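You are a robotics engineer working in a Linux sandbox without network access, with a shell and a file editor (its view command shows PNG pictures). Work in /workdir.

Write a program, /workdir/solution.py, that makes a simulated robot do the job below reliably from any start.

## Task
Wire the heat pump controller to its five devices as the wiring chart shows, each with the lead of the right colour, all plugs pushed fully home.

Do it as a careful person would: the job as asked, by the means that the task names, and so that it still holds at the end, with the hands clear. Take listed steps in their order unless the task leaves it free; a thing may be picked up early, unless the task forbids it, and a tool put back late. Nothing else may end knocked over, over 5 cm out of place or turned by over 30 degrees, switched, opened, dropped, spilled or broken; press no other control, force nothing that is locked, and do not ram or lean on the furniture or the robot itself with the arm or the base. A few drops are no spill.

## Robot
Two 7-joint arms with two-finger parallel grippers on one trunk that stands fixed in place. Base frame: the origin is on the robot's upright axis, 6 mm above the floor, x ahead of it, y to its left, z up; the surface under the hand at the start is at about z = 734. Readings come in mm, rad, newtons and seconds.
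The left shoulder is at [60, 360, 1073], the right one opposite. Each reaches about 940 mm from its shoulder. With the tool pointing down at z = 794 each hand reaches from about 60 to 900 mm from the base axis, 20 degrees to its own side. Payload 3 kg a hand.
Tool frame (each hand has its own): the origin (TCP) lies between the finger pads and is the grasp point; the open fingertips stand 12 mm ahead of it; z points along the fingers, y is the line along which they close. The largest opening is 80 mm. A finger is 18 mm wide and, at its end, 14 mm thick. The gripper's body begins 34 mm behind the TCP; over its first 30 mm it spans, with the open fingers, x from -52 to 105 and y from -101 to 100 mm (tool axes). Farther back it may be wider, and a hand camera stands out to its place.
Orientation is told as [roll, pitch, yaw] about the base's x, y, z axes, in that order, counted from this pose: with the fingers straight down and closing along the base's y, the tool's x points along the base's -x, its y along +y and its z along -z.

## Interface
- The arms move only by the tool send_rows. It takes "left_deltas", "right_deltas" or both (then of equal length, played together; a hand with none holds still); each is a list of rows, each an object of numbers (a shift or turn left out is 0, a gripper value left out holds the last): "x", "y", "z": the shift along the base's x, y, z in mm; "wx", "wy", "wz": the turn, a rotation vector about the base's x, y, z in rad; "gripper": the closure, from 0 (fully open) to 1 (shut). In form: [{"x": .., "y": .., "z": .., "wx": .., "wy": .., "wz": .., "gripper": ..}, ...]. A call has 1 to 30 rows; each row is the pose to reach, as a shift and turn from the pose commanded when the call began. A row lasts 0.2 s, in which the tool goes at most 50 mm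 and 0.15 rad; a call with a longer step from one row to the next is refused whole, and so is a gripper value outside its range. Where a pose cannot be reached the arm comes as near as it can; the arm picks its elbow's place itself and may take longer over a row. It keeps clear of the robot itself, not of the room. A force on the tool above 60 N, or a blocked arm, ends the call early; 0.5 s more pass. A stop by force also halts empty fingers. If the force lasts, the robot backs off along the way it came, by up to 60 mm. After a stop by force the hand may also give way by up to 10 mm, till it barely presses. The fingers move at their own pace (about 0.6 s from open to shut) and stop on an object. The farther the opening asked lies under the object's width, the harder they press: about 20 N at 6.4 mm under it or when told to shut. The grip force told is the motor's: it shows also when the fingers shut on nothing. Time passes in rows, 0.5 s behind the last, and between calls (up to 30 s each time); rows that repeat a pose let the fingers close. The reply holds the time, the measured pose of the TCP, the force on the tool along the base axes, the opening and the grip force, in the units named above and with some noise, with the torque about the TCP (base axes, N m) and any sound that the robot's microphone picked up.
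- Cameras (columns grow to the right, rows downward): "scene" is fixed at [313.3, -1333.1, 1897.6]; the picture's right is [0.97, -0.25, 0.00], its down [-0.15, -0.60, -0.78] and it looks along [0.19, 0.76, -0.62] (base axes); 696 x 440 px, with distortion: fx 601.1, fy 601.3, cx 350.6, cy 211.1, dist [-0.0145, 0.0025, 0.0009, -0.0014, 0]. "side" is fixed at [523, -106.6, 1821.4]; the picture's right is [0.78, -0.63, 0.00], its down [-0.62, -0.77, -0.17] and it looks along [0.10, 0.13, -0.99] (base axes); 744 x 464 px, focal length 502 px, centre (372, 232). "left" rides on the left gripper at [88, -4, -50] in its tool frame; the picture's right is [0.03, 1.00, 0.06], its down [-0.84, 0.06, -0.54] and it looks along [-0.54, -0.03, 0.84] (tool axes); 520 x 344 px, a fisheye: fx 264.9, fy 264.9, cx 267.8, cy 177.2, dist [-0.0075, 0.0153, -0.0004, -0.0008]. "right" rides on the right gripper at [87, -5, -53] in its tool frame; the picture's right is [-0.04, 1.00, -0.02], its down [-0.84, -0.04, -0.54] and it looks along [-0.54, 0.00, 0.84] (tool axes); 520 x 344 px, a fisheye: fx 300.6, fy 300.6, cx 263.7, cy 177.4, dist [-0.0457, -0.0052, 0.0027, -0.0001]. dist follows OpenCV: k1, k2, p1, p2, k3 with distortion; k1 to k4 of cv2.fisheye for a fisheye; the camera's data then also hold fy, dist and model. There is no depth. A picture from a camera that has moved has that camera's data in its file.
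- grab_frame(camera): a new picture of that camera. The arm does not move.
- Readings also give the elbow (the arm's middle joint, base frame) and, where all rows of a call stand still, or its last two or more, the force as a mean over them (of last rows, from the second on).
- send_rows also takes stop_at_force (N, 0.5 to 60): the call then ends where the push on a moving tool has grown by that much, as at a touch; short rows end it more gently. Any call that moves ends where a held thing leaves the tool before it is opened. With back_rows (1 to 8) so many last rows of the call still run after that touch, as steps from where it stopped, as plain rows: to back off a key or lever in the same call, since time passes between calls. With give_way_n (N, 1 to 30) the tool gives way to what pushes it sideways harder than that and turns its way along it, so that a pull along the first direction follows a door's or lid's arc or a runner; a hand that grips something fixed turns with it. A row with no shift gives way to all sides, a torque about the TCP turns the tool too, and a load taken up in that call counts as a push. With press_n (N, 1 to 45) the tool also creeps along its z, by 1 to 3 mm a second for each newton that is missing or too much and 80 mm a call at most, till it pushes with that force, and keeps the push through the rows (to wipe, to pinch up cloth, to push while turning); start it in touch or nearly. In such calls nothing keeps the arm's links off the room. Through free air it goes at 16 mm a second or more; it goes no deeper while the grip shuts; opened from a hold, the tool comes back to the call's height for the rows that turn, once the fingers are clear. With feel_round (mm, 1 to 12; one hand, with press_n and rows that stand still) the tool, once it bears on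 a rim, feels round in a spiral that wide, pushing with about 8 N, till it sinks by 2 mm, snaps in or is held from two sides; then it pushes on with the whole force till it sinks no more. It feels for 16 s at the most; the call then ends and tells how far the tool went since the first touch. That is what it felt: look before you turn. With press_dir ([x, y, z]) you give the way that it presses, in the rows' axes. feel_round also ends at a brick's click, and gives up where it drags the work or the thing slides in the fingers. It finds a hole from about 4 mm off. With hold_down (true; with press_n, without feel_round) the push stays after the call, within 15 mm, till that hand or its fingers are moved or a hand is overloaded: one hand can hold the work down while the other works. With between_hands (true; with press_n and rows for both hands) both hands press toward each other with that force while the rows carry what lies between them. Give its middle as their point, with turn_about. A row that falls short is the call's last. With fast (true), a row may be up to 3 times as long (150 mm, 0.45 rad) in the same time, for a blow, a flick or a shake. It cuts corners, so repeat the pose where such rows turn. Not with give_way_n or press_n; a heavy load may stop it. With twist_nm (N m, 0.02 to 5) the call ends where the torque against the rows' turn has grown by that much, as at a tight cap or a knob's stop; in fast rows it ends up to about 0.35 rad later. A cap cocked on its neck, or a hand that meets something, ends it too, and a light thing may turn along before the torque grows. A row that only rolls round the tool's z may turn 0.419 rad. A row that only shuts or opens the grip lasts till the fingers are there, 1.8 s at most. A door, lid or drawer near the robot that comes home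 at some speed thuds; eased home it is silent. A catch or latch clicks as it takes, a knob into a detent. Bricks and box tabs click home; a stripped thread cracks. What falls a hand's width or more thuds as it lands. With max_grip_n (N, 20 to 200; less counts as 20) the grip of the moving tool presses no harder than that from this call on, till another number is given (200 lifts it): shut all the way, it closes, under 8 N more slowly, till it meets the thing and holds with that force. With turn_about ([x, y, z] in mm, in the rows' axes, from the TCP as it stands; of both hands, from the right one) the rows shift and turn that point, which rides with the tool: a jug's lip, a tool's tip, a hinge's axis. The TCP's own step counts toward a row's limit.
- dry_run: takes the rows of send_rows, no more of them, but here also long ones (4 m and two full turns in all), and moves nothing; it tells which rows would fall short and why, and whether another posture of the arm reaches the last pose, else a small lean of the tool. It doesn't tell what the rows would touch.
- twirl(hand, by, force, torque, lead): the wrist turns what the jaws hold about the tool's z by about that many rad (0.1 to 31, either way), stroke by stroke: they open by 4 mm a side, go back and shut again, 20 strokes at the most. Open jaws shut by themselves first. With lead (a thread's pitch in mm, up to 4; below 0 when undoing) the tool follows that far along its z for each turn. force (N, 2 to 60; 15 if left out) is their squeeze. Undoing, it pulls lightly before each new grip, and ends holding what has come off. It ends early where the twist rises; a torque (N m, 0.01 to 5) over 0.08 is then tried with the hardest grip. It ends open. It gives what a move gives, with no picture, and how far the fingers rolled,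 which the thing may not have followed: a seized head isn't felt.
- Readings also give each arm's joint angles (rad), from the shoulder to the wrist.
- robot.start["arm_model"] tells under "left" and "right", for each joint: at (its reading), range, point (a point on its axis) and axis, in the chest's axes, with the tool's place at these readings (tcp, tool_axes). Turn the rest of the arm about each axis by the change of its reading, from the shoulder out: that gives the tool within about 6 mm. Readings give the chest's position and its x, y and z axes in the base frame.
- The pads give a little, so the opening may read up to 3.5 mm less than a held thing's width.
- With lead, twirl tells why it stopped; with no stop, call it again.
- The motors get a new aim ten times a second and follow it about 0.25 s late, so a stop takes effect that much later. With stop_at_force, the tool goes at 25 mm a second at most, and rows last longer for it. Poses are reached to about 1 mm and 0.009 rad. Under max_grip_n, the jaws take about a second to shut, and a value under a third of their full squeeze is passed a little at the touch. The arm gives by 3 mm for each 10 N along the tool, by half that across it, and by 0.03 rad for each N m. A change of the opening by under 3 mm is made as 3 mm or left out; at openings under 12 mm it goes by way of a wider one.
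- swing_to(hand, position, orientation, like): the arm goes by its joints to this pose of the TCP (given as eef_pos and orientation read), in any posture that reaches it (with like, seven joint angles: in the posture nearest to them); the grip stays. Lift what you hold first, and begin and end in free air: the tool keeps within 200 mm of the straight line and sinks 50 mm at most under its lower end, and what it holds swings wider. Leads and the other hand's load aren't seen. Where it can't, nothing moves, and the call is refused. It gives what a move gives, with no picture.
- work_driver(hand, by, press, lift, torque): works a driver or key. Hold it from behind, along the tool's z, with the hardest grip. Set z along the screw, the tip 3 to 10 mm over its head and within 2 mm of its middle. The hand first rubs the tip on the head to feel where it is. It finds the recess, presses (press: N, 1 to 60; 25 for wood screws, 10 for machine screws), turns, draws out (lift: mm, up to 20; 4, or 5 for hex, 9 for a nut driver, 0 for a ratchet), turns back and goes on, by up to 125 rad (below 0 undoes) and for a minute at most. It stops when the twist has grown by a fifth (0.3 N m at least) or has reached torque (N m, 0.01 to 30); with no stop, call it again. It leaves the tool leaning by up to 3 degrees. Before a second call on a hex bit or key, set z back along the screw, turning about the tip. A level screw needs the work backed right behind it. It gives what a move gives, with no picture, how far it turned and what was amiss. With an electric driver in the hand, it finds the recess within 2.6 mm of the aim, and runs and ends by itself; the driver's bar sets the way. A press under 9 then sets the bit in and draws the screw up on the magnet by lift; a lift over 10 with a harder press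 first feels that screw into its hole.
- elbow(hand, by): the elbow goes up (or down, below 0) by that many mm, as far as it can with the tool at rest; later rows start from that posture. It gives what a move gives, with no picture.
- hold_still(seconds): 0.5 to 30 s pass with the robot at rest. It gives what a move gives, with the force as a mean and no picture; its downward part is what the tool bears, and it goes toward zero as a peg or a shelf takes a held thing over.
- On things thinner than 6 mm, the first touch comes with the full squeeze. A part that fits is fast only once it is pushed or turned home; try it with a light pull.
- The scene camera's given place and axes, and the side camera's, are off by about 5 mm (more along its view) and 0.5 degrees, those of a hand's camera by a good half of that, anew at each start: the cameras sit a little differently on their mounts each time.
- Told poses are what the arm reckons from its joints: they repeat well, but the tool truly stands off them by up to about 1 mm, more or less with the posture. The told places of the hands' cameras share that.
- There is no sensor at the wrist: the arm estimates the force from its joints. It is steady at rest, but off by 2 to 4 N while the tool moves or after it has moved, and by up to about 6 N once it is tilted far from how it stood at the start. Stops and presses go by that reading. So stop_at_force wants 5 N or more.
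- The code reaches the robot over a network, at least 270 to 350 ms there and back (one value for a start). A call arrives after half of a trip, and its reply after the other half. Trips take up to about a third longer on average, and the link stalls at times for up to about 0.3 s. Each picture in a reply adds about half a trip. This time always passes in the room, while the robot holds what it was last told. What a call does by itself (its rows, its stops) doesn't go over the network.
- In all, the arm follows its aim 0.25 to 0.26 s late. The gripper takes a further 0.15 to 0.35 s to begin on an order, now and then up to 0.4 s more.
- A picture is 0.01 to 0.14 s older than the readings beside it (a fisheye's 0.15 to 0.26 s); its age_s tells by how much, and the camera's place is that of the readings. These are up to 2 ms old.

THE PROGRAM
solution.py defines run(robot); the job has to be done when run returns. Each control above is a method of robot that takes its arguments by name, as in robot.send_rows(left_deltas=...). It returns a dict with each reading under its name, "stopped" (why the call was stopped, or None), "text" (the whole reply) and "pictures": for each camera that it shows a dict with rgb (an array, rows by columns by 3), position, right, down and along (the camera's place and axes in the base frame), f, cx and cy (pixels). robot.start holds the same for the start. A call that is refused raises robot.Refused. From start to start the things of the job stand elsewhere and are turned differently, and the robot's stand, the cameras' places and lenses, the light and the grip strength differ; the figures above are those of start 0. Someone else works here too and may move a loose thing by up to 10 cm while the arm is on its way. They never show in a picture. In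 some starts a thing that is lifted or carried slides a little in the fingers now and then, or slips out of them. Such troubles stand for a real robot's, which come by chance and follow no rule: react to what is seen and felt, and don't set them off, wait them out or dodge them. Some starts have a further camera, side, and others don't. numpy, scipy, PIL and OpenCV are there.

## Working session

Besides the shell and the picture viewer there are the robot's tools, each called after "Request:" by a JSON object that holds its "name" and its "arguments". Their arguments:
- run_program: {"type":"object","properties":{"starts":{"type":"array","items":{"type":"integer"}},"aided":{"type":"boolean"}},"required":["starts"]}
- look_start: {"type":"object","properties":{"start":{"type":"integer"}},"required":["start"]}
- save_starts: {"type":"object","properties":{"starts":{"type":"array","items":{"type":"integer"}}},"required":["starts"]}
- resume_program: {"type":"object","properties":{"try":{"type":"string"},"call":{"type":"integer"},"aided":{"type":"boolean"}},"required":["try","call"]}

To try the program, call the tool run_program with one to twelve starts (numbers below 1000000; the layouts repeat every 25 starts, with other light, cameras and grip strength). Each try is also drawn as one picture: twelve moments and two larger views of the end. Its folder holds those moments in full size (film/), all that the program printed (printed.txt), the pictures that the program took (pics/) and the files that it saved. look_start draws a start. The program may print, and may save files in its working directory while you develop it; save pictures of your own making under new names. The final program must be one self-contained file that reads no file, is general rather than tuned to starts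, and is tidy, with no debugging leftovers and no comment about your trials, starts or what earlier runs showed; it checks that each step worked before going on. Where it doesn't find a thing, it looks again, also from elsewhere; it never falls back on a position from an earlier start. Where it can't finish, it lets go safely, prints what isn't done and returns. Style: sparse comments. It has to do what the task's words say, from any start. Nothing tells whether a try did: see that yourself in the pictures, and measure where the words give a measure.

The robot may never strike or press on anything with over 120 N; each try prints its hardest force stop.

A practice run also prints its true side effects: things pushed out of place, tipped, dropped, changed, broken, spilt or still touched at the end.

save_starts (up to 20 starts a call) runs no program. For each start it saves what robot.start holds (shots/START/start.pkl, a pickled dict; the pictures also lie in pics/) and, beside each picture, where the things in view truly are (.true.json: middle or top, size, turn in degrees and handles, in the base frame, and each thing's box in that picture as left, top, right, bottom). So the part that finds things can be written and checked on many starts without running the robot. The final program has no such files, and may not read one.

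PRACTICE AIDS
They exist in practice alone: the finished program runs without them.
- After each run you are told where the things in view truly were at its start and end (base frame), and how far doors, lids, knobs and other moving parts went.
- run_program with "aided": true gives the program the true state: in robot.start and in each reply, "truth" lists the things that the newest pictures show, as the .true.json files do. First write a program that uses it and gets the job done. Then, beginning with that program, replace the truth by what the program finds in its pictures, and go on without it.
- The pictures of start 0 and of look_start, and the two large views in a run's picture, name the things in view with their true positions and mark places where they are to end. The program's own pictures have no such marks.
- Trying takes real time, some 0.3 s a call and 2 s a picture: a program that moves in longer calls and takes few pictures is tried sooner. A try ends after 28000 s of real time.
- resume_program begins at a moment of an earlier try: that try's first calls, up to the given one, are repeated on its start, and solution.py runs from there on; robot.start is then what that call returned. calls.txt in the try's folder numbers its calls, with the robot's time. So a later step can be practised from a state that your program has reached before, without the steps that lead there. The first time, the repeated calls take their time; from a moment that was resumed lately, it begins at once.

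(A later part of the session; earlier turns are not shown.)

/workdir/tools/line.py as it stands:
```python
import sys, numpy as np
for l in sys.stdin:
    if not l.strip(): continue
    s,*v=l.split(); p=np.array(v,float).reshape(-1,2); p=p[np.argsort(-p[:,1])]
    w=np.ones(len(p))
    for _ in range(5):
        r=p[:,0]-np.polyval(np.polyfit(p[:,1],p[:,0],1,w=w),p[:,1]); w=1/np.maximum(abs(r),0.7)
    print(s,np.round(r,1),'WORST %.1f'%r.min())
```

```bash
cd /workdir && python3 tools/line.py <<'E'
196 773 145 774 -176 773 303 773 192 773 51 774 -266 773 99 772 413 774 5 774 -92
197 733 -241 757 81 760 128 768 238 727 -330 750 -14 753 34 776 348 746 -61 739 -156
198 762 -257 755 66 751 223 754 114 757 -32 764 -348 756 17 749 332 760 -172 758 -79
199 747 115 764 -206 739 273 744 162 752 22 768 -296 749 68 733 382 759 -121 754 -26
200 770 46 805 -275 753 203 765 94 814 -364 780 -49 775 -1 742 312 785 -96 795 -190
201 757 -183 735 140 731 189 724 296 763 -272 741 43 738 91 716 406 745 -6 751 -98
202 756 -428 787 -108 791 -62 802 50 747 -517 778 -201 782 -154 813 159 764 -343 773 -247
203 777 67 744 -255 782 117 793 222 734 -345 767 -30 804 331 772 19 762 -79 752 -171
204 782 47 788 -274 781 94 779 206 790 -364 784 -46 783 1 777 315 785 -92 787 -189
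205 788 -262 774 61 772 111 767 217 792 -352 779 -37 776 13 763 327 785 -178 781 -86
206 759 -32 764 -355 757 125 758 16 766 -445 761 -128 760 -81 755 235 763 -270 762 -176
207 759 -294 776 28 784 184 778 78 754 -384 771 -69 773 -19 790 295 763 -210 768 -117
E
ls runs/038_start207; for d in runs/038_*; do echo "$d: $(cat $d/printed.txt | tr '\n' '|')"; done; head -5 runs/038_start207/calls.txt; grep -il "thud\|slip" runs/038_*/*.txt
```

```text
196 [-0.3  0.4  0.1 -0.1 -0.2 -0.3  0.5  0.2 -0.  -0.3] WORST -0.3
197 [-0.  -0.  -0.   0.4 -0.2  0.3 -0.3 -0.3 -0.2  0.3] WORST -0.3
198 [ 0.1 -0.4  0.2  0.2  0.1 -0.  -0.  -0.1  0.  -0. ] WORST -0.4
199 [-0.   0.3 -0.4  0.1 -0.3  0.3 -0.2 -0.1  0.5 -0.2] WORST -0.4
200 [ 0.4 -0.2  0.1 -0.1 -0.1 -0.2 -0.3 -0.3  0.6  0.1] WORST -0.3
201 [-0.2  0.2 -0.2  0.4  0.  -0.3  0.3 -0.1  0.  -0.1] WORST -0.3
202 [ 0.3 -0.1 -0.3  0.2 -0.3  0.2 -0.3  0.   0.3 -0.1] WORST -0.3
203 [-0.2  0.1 -0.1  0.1  0.1  0.1  0.2 -0.3  0.4 -0.3] WORST -0.3
204 [ 0.1 -0.  -0.2 -0.1  0.   0.1  0.2  0.3 -0.3 -0. ] WORST -0.3
205 [ 0.3 -0.5 -0.1 -0.2 -0.3  0.5  0.4  0.4 -0.3 -0.2] WORST -0.5
206 [ 0.   0.3 -0.5 -0.2 -0.   0.2  0.5 -0.  -0.4  0.2] WORST -0.5
207 [ 0.2  0.  -0.4  0.2 -0.3  0.4 -0.1 -0.2  0.2 -0. ] WORST -0.4
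calls.txt
film
film.png
pics
printed.txt
solution.py
runs/038_start196: All ten plugs are home.|
runs/038_start197: All ten plugs are home.|
runs/038_start198: All ten plugs are home.|
runs/038_start199: All ten plugs are home.|
runs/038_start200: All ten plugs are home.|
runs/038_start201: All ten plugs are home.|
runs/038_start202: All ten plugs are home.|
runs/038_start203: All ten plugs are home.|
runs/038_start204: All ten plugs are home.|
runs/038_start205: All ten plugs are home.|
runs/038_start206: All ten plugs are home.|
runs/038_start207: All ten plugs are home.|
1 0.2 s grab_frame
2 0.7 s grab_frame
3 2.9 s send_rows
4 3.3 s grab_frame
5 3.7 s grab_frame
```

View /workdir/runs/038_start207/film.png

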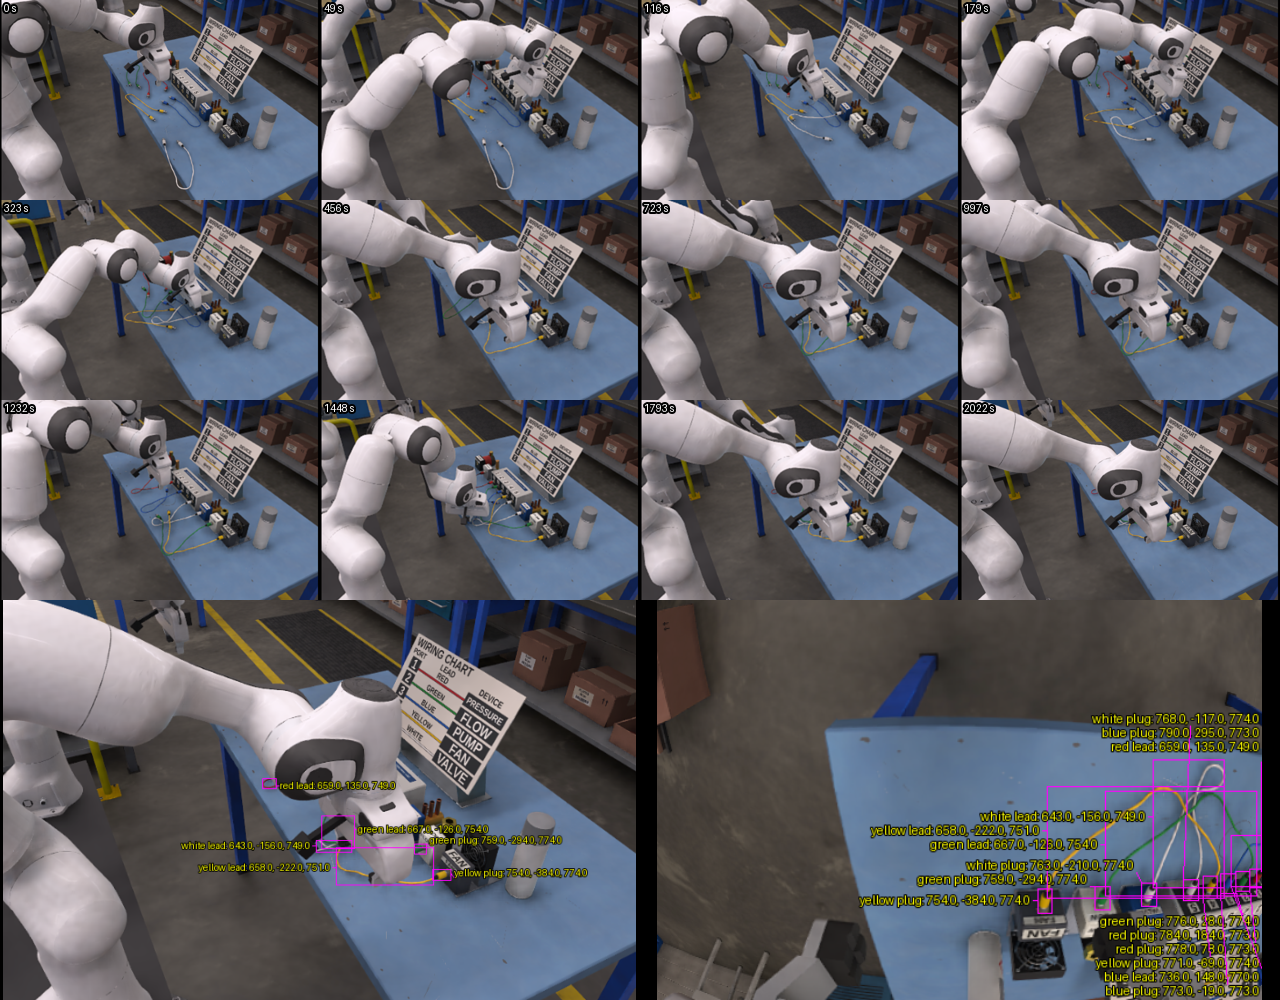

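```bash
cd /workdir && sed -n 1290,1715p solution.py
```

```text
class Job:
    def __init__(self, robot):
        self.arms = Arms(robot)
        self.row = self.wiring = self.scene = None
        self.seated, self.proud, self.seat_readings, self.setbacks = set(), set(), {}, []

    def view_pairs(self, place, pairs):
        """Pictures from mirrored poses; while one hand is near the middle, the other keeps outside."""
        views = []
        for inner, outer in pairs:
            for near, far in (HANDS, HANDS[::-1])[:1 if inner == outer else 2]:
                views += self.arms.look_from({near: place(SIDE[near], *inner), far: place(SIDE[far], *outer)})
        return views

    def before_row(self, sign, gap, side, height, yaw, lean):
        return pose(self.row.point(gap, sign * side, height), self.row.yaw + sign * yaw, lean)

    def survey(self):
        """Finds the jacks and reads the chart, from other places again where that fails."""
        def in_room(sign, x, y, z, yaw, lean):
            return pose([x, sign * y, z], sign * yaw, lean)

        def gather(new):
            for view in new:
                view.rings = spot_rings(view)
            views.extend(new)
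            return find_jacks(views)

        views = []
        for shift in (0, 35, -35):
            earlier, wide = len(views), (560 + shift, 330, 1020, 0, 0.4)
            jacks = gather(self.view_pairs(in_room, [
                (wide, wide), ((590, 70 + shift, 1030, 0, 0.75), (610, 360 + shift, 960 + shift, -0.5, 0.3))]))
            if len(jacks) < 8:
                continue
            self.row = Row(jacks)
            jacks = gather(self.view_pairs(self.before_row, [
                ((130, 50 + shift, 160, 0.7, 0.3), (130, 340 + shift, 160, -0.7, 0.3)),
                ((120, 130 + shift, 150, -0.9, 0.2), (120, 280 + shift, 130, 0, 0.45)),
                ((80, 100 + shift, 130, 0, 0.05), (70, 300 + shift, 170, 0, -0.15))]))
            if len(jacks) < 10:
                continue
            mounts, jacks = calibrate(views, jacks)
            if len(jacks) == 10:
                self.row = Row(jacks)
                self.wiring = read_chart([view.remounted(mounts[view.hand]) for view in views[earlier:]], self.row)
            if self.wiring:
                self.arms.mounts = mounts
                return
        raise Unfinished("the chart could not be read" if len(jacks) == 10 else "the ten jacks were not found")

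    def look_at_table(self, untouched, shift):
        """Finds the leads; where a plug is missing, it looks from more places."""
        top, edge = (70, 230 + shift, 215, 0, -0.36), (235, 250 + shift, 200, 0, -0.1)
        usual = [(top, top), ((200, 100 - shift, 230, 0, 0.0), (135, 380, 220, 0, -0.15))]
        further = [(edge, edge), ((50, 50 + shift, 190, 0, -0.25), (130, 470 + shift, 200, -0.4, 0.0))]
        everything = len(self.row.jacks)
        before, views = len(self.scene.plugs) if self.scene else everything, []
        for pairs, enough in ((usual, everything), (further, before), (usual, 0)):
            views = views[-6:] + [classify(view, self.row) for view in self.view_pairs(self.before_row, pairs)]
            self.row.depth = self.row.depth or table_depth(views, self.row)
            self.scene = Scene(views, self.row, self.wiring, untouched)
            if len(self.scene.plugs) >= enough:
                break
        self.check_seats(views)

    def check_seats(self, views):
        """Keeps as seated what has not crept out, and finds the plugs that have snapped in but stand proud."""
        at_end = len(self.seated) == len(self.row.jacks)
        strict = at_end or "pop" in self.arms.sounds
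        self.arms.sounds.clear()
        plugged = set(self.scene.plugged)
        self.seat_readings = {jack: readings for jack, readings in self.seat_readings.items() if jack in plugged}
        self.seated = {jack for jack in self.seated & plugged if self.creep(jack) < (1.05 if strict else 2.4)}
        self.proud = {jack for jack in self.seated if (at_end or jack in self.proud or not self.seat_readings[jack])
                      and stand_off(views, self.row, self.scene.plugged[jack].colour, jack) > PROUD}
        for jack in self.seated:
            self.seat_readings[jack].append(self.shortfall(jack))

    def shortfall(self, jack):
        """How far the pictures put a plug from home."""
        return (self.row.jacks[jack] - self.scene.plugged[jack].centre) @ self.row.normal - HOME_GAP * self.row.scale

    def creep(self, jack):
        return self.shortfall(jack) - np.median(self.seat_readings.get(jack) or 0.6)

    def mark_seated(self, jack, *readings):
        self.seated.add(jack)
        self.seat_readings[jack] = list(readings)

    def above(self, start, height, gap=-np.inf):
        """The pose brought to a height over the table, and at least so far from the faces."""
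        back = max(gap - self.row.gap(start[:3]), 0)
        return shifted(start, (self.row.table + height - start[2]) * UP - back * self.row.normal)

    def height(self, hand):
        return self.arms.aim[hand][2] - self.row.table

    def still_there(self, step):
        """A last look from above the grip, in case the lead has been moved meanwhile."""
        found_again = any(np.linalg.norm(failed.grip.point - step.grip.point) < 3 for failed in self.setbacks)
        if found_again or step.action == "push_home":
            return True
        view = classify(self.arms.look(step.grip.hand), self.row)
        if step.grip.length:
            path = self.scene.path(step.plug)
            stretch = path[np.linalg.norm(path - step.grip.point, axis=1) < 25]
            layer = view.layers[COLOURS.index(step.plug.colour)] + 1 - view.layers[SHOWN]
            return view.sample(stretch[None], cv2.dilate(layer, np.ones((5, 5)))).mean() > 0.45
        centres = step.plug.centre + np.array(list(itertools.product((-2, -1, 0, 1, 2), (-2, -1, 0, 1, 2), (0,))))
        scores = plug_scores([view], self.row, step.plug.colour, centres, np.tile(step.plug.axis, (len(centres), 1)))
        return scores.max() > 0.45 * step.plug.score

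    def pick(self, step):
        arms, grip, hand, idle = self.arms, step.grip, step.grip.hand, OTHER[step.grip.hand]
        beside, height = shifted(grip.pose, grip.entry), grip.pose[2] - self.row.table
        way_in = [within_reach(hand, self.above(beside, 170, 115)), self.above(beside, max(height + 40, 115))]
        if not arms.move_together({hand: way_in, idle: [rest_pose(idle)]}, opening=grip.opening, rest=2):
            return False
        arms.straighten(idle)
        if not self.still_there(step) or not arms.move(hand, self.above(beside, height + 30), step=13):
            return False
        across = [beside, beside] + 2 * [shifted(grip.pose, grip.entry[2] * UP)] if grip.entry.any() else []
        if not arms.move(hand, *across, grip.pose, step=5, rest=0, stop_at_force=18, touching=True):
            if arms.aim[hand][2] > grip.pose[2] + 5:
                return False
        arms.move(hand, opening=0, rest=2, touching=True)
        if grip.length:
            return 0.5 < arms.opening(hand) < 11
        return abs(arms.opening(hand) - 13.3 * self.row.scale) < 2.2

    def way_across(self, step, goal, height):
        """The way up and across to above a goal, as near to the height as the lead's length allows."""
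        lowest, way = max(step.grip.pose[2] - self.row.table + 30, 75), []
        for corner in (self.arms.aim[step.grip.hand], goal):
            corner, top = self.above(corner, 0, 70 if height > 150 else 115), height
            for mate in self.scene.plugged.values():
                if mate.colour == step.plug.colour:
                    span = np.linalg.norm((corner[:3] - mate.centre + 30 * mate.axis)[:2])
                    top = min(top, 45 + np.sqrt(max((CORD_LENGTH - 70 - step.grip.length) ** 2 - span ** 2, 0)))
            way.append(within_reach(step.grip.hand, self.above(corner, max(top, lowest), 115 * (top < 110))))
        return [self.above(self.arms.aim[step.grip.hand], max(lowest, self.height(step.grip.hand)))] + way

    def carry(self, step, goal, height):
        """Carries high, to keep the cord off the other leads, and low if the cord is held back."""
        hand, plug = step.grip.hand, step.plug
        if np.linalg.norm(self.row.jacks - plug.centre - 24 * plug.axis, axis=1).min() < 10:
            self.arms.move(hand, shifted(self.arms.aim[hand], -15 * self.row.normal), step=5)
        return any(self.arms.move(hand, *self.way_across(step, goal, top), step=22, rest=0, stop_at_force=CORD_PULL)
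                   for top in (height, 80))

    def let_go(self, hand, opening):
        """Opens and draws back, tilting the hand where a cord holds it."""
        arms = self.arms
        if self.push_on(hand) > 40:
            arms.move(hand, shifted(arms.aim[hand], -3 * self.row.normal), touching=True)
        arms.move(hand, opening=max(opening, arms.opening(hand) + 6), rest=2, touching=True)
        start, height = arms.aim[hand], self.height(hand)
        arms.move(hand, self.above(shifted(start, arms.measured(hand)[:3] - start[:3]), height + 8),
                  self.above(start, max(height + 20, 112), self.row.gap(start[:3]) + 8), step=22, rest=0)
        arms.move(hand, opening=FULL_OPENING, rest=2)
        slack, clear = (within_reach(hand, self.above(start, *place)) for place in ((160, 70), (225, 180)))
        way = []
        for roll, pitch in ((0, -0.6), (0.6, 0), (-0.6, 0), (0, 0.6), (0, 0)):
            if arms.move(hand, *way, clear, stop_at_force=18) or not arms.reply["stopped"]:
                break
            way = [slack, slack + [0, 0, 0, roll, pitch, 0], clear + [0, 0, 0, roll, pitch, 0]]

    def shed_cord(self, hand):
        """Tips off, low over the middle of the table, a cord that has come to lie on top of a finger pad."""
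        arms, row = self.arms, self.row
        for roll in (0.9, 1.2, 1.2):
            finger = draped_finger(arms.look(hand), arms.first_pictures[hand])
            if not finger:
                return
            high = pose(row.point(125, np.clip(row.side(arms.aim[hand][:3]), -330, 330), 200), row.yaw)
            low = self.above(high, 140)
            tipped = low + [0, 0, 0, finger * roll, 0, 0]
            arms.move(hand, high, low, tipped, shifted(tipped, -50 * finger * row.right), stop_at_force=18, rest=0)
            arms.move(hand, high, stop_at_force=18, rest=2)

    def level_with(self, hand, gap, height):
        """The hand's pose at this gap and height, no farther along the row."""
        start = self.arms.aim[hand]
        return within_reach(hand, np.r_[self.row.point(gap, self.row.side(start[:3]), height), start[3:]])

    def put_back(self, hand):
        """Lowers what the hand still holds onto the middle of the table."""
        arms, height = self.arms, self.height(hand)
        if arms.opening(hand) > 1 and height > 32:
            way = [self.level_with(hand, self.row.depth / 2, level) for level in (max(height, 75), 50)]
            arms.move(hand, *way, step=20, stop_at_force=CORD_PULL)
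            arms.move(hand, self.above(arms.aim[hand], 20), step=5, stop_at_force=18, touching=True)

    def lift_clear(self, hand):
        """Lifts all of the held lead, and lets its other end come down on the open table."""
        places = (max(self.row.gap(self.arms.aim[hand][:3]), 60), 120), (100, 300), (100, CORD_LENGTH + 75), (100, 300)
        self.arms.move(hand, *(self.level_with(hand, *place) for place in places), step=22, stop_at_force=CORD_PULL)

    def dangles(self, hand, colour):
        """Looks along the table's edge with the other hand."""
        arms, row, other = self.arms, self.row, OTHER[hand]
        side = row.side(arms.aim[hand][:3])
        lookout = pose(row.point(row.depth - 30, side + 290 * SIDE[other], 210), row.yaw, -0.2)
        view = classify(arms.look_from({other: lookout - [0, 0, 0, 0.45 * SIDE[other], 0, 0]})[0], row)
        arms.move(other, rest_pose(other))
        return runs_over_edge(view, row, colour, side)

    def keep_on_table(self, hand, colour):
        """Lays a wholly loose lead afresh if its other end hangs over the edge, since the rest would follow."""
        for _ in range(3):
            if self.arms.opening(hand) < 1 or self.height(hand) > 40 or not self.dangles(hand, colour):
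                return
            self.lift_clear(hand)
            self.put_back(hand)

    def lay_down(self, step):
        hand, length, target = step.grip.hand, step.grip.length, step.target
        ahead = step.grip.facing * length * direction(target[5])
        change = target - step.grip.pose
        height = min(max(length + 45, 50 + 0.5 * np.linalg.norm(change[:3]) + 70 * abs(change[5])), CARRY_HEIGHT)
        if not self.carry(step, shifted(target, 0.85 * ahead), height):
            return False
        way = [self.above(shifted(target, 0.8 * ahead), min(max(length + 10, 60), self.height(hand))),
               self.above(shifted(target, 0.25 * ahead), min(max(0.6 * length, 50), self.height(hand))), target]
        return self.arms.move(hand, *(within_reach(hand, part) for part in way), step=14, stop_at_force=CORD_PULL)

    def haul_in(self, step):
        hand, start = step.grip.hand, self.arms.aim[step.grip.hand]
        root = step.plug.centre - 25 * step.plug.axis
        radius = min(step.grip.length - 50, 220)
        outward = heading(start[:3] - root)
        way = [self.above(start, max(self.height(hand) + 20, 45))]
        for rise in (0.6, 1.2, np.pi / 2 + np.arcsin(min(45 / radius, 1)) * (step.grip.length < 280)):
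            way.append(within_reach(hand, pose(root + radius * direction(outward, rise), start[5])))
        way.append(self.above(pose(root + radius * unit(way[-1][:3] + step.target[:3] - 2 * root), start[5]), 170, 90))
        return self.arms.move(hand, *way, self.above(step.target, 60), step.target, step=12, stop_at_force=CORD_PULL)

    def press_in(self, hand, home, heard, most):
        """Pushes on in short moves, giving way sideways, till the plug has snapped in and bears on its stop."""
        arms, normal, last_depth, last_push, afterwards = self.arms, self.row.normal, -np.inf, 0.0, 0
        for _ in range(12):
            push, depth = self.push_on(hand), self.depth(hand, home)
            snapped = "snap" in arms.sounds[heard:]
            if push > (SEATING_FORCE if snapped else most) or depth > 6 + 2 * snapped:
                break
            if SEATING_FORCE - 6 < push < last_push + 1 and depth < last_depth + 0.3:
                break
            if afterwards > 1 or afterwards and depth < last_depth + 0.7 or not snapped and self.buckled(hand, home):
                break
            aside = np.clip(0.25 * (arms.force(hand) + push * normal), -1.2, 1.2) * ramp(push, 2, 8)
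            ahead = min((SEATING_FORCE + 5 - push) / 6, 3) * normal
            arms.move(hand, shifted(arms.aim[hand], aside + ahead), step=2, touching=True)
            if arms.reply["stopped"]:
                break
            last_depth, last_push, afterwards = depth, push, afterwards + snapped
        return "snap" in arms.sounds[heard:]

    def push_on(self, hand):
        return -self.arms.force(hand) @ self.row.normal

    def depth(self, hand, home):
        return (self.arms.measured(hand) - home)[:3] @ self.row.normal

    def off_line(self, hand, home):
        return (self.arms.measured(hand) - home)[:3] - self.depth(hand, home) * self.row.normal

    def buckled(self, hand, home):
        return np.linalg.norm(self.off_line(hand, home)) > BUCKLED

    def regrip(self, hand, home):
        """Lets a plug that binds half way in straighten itself, and takes it again."""
        self.arms.move(hand, shifted(home, (self.depth(hand, home) + 0.5) * self.row.normal), step=3, touching=True)
        for opening in (22, 0):
            self.arms.move(hand, opening=opening, rest=2, touching=True)

    def line_up(self, hand, level, expected, seen, trust):
        """The pose that has the held plug home, and that pose shifted to bring a tilted plug's pin onto the jack."""
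        offset = seen.centre - self.arms.measured(hand)[:3] - expected
        held = expected + offset * np.minimum(trust * (1 + 0.5 * ramp(abs(offset), 2, 4)), 1)
        marked, lean = ramp(abs(seen.axis[2]), 0.03, 0.07), -level[4]
        rise = seen.axis[2] * min(trust * (1 + 0.4 * marked), 1)
        leeway = min(lean - 0.14, (reach(hand, shifted(level, -held))[1][0] - 8) / 220)
        tilt = np.clip(rise * marked, lean - 0.45, max(leeway, 0))
        home = pose(level[:3] - turn(-tilt * self.row.right) @ held, level[5], lean - tilt)
        return home, shifted(home, (0.9 - 28 * (rise - tilt)) * UP)

    def approach(self, hand, jack, aimed):
        """Where a cord runs before the jack, comes down on it close to the face, so that the sleeve passes over it."""
        way = [shifted(aimed, -16 * self.row.normal)]
        if jack in self.proud or self.scene.cord_before(self.row, jack):
            close = shifted(aimed, -13 * self.row.normal)
            way = [shifted(self.arms.aim[hand], 35 * UP), shifted(close, 35 * UP), close]
        self.arms.move(hand, *way, step=5)

    def insert(self, hand, home, aimed):
        """Brings the pin into the jack, by feel if it meets the rim, and presses. Tells whether it snapped in."""
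        arms, normal, heard = self.arms, self.row.normal, len(self.arms.sounds)
        arms.move(hand, shifted(aimed, -6 * normal), shifted(home, -3.5 * normal), step=2.5, touching=True)
        entered = self.depth(hand, home) + PIN_LENGTH
        if self.push_on(hand) > 7 and entered < 2.2 and "snap" not in arms.sounds[heard:]:
            arms.move(hand, shifted(aimed, (entered - PIN_LENGTH - 2) * normal), step=4)
            arms.feel_for_hole(hand, normal)
            home = shifted(home, self.off_line(hand, home))
        if self.press_in(hand, home, heard, 36):
            return True
        if self.buckled(hand, home) or not 3.5 - PIN_LENGTH < self.depth(hand, home) < 6:
            return False
        self.regrip(hand, home)
        return self.press_in(hand, home, heard, SEATING_FORCE)

    def plug_in(self, step):
        """A plug that slides in the fingers part way in is left standing there, to be pushed home next."""
        arms, hand, row, grip, plug = self.arms, step.grip.hand, self.row, step.grip, step.plug
        level = pose(row.jacks[step.jack] - HOME_GAP * row.scale * row.normal, row.yaw, -grip.pose[4] - plug.rise)
        expected = tool_axes(*level[3:]) @ ((grip.point - grip.pose[:3]) @ tool_axes(*grip.pose[3:]) * [1, 0, 1])
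        skew = wrap(grip.pose[5] - heading(plug.axis))
        expected += ((plug.centre - grip.point) @ plug.axis + 0.5 + 9 * skew ** 2) * row.normal
        ready = shifted(level, -expected - 26 * row.normal)
        if not (self.carry(step, ready, CARRY_HEIGHT) and arms.move(hand, self.above(ready, 95, 60), step=20, rest=0)):
            return False
        doubts = sum(failed.plug.colour == plug.colour and failed.action == "plug_in" for failed in self.setbacks)
        for trust in (0.6, 1.0, 0.0):
            if not arms.move(hand, ready, step=10, rest=2) or arms.opening(hand) < 10:
                return False
            guess = Plug(plug.colour, arms.measured(hand)[:3] + expected, row.normal)
            seen = held_plug(arms.look(hand), row, guess)
            slid = (seen.centre - guess.centre) @ row.normal
            if seen.score < 0.5 - 0.04 * doubts or not -13 < slid < 9 + 2 * doubts:
                return False
            home, aimed = self.line_up(hand, level, expected, seen, trust * (seen.score > 0.6))
            self.approach(hand, step.jack, aimed)
            if self.insert(hand, home, aimed):
                self.mark_seated(step.jack)
                return True
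            if self.depth(hand, home) > 6:
                if self.push_on(hand) > 10:
                    return True
                break
        arms.move(hand, shifted(home, -14 * row.normal), ready, step=10)
        return False

    def draw_out(self, step):
        """Takes a plug out and puts it in again, to free a cord that it pinches or else to lift its lead clear."""
        hand = step.grip.hand
        self.seated.discard(step.jack)
        self.arms.move(hand, shifted(self.arms.aim[hand], -25 * self.row.normal), step=5)
        if step.jack not in self.proud:
            self.lift_clear(hand)
        return self.plug_in(step)

    def push_home(self, step):
        """A plug is home if it snaps in, or bears on its stop where it sat before. One that stays stuck comes out."""
        arms, hand, normal, jack = self.arms, step.grip.hand, self.row.normal, step.jack
        home = shifted(step.grip.pose, (self.shortfall(jack) + 2.5) * normal)
        if self.press_in(hand, home, len(arms.sounds), SEATING_FORCE):
            self.mark_seated(jack)
        elif self.push_on(hand) > SEATING_FORCE - 8 and self.creep(jack) < (1.6 if jack in self.seat_readings else 0.2):
            self.mark_seated(jack, self.shortfall(jack))
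        elif any(failed.action == "push_home" and failed.jack == jack for failed in self.setbacks):
            arms.move(hand, step.grip.pose, shifted(step.grip.pose, -25 * normal), step=5)
            self.put_back(hand)
        return jack in self.seated

    def take(self, step):
        hand, colour = step.grip.hand, step.plug.colour
        picked = self.pick(step)
        done = picked and getattr(self, step.action)(step)
        if picked and not done and step.action != "push_home":
            self.put_back(hand)
        if picked and self.seated.isdisjoint(self.wiring[colour]):
            self.keep_on_table(hand, colour)
        self.let_go(hand, 20 if step.grip.length else 26)
        if step.grip.length:
            self.shed_cord(hand)
        return done

    def wire_up(self):
        last, untouched, idle, taken = None, [], 0, collections.Counter()
        for _ in range(MOST_STEPS):
            self.look_at_table(untouched, 25 * idle)
            unseated = set(self.scene.plugged) - self.seated
            wedged = {jack for jack in self.proud if taken["draw_out", jack] < 3}
            step = Planner(self.row, self.wiring, self.scene, self.setbacks).next_step(unseated, wedged, last, idle > 0)
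            if len(self.seated - self.proud) == len(self.row.jacks):
                return
            idle = 0 if step else idle + 1
            if idle > 2:
                raise Unfinished("the remaining plugs cannot be found, gripped or brought home")
            if step:
                taken[step.action, step.jack] += 1
            untouched = [plug for plug in self.scene.loose if step and plug is not step.plug]
            last = step if step and self.take(step) else None
            if last and last.jack is not None:
                self.setbacks = [earlier for earlier in self.setbacks if earlier.plug.colour != last.plug.colour]
            elif step:
                self.setbacks.append(step)
        raise Unfinished("too many steps went wrong")

    def withdraw(self):
        """Lays down whatever is still held, and takes the hands clear."""
        for hand in HANDS:
            with contextlib.suppress(self.arms.robot.Refused):
                if self.scene and self.arms.opening(hand) < 17:
                    self.put_back(hand)
                    self.let_go(hand, 26)
                self.arms.move(hand, rest_pose(hand))

    def report(self, reason):
        print("Not finished:", reason)
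        for colour in COLOURS:
            missing = len(set(self.wiring[colour]) - (self.seated - self.proud)) if self.wiring else 2
            if missing:
                print(f"The {colour} lead has {missing} of its plugs not home.")


def run(robot):
    job = Job(robot)
    try:
        job.survey()
        job.wire_up()
        print("All ten plugs are home.")
    except (Unfinished, robot.Refused) as reason:
        job.report(reason)
    finally:
        job.withdraw()
```

```bash
cd /workdir && cmp solution.py runs/038_start207/solution.py && echo identical; grep -n "open(\|np.load\|imwrite\|truth" solution.py
```

```text
identical
```

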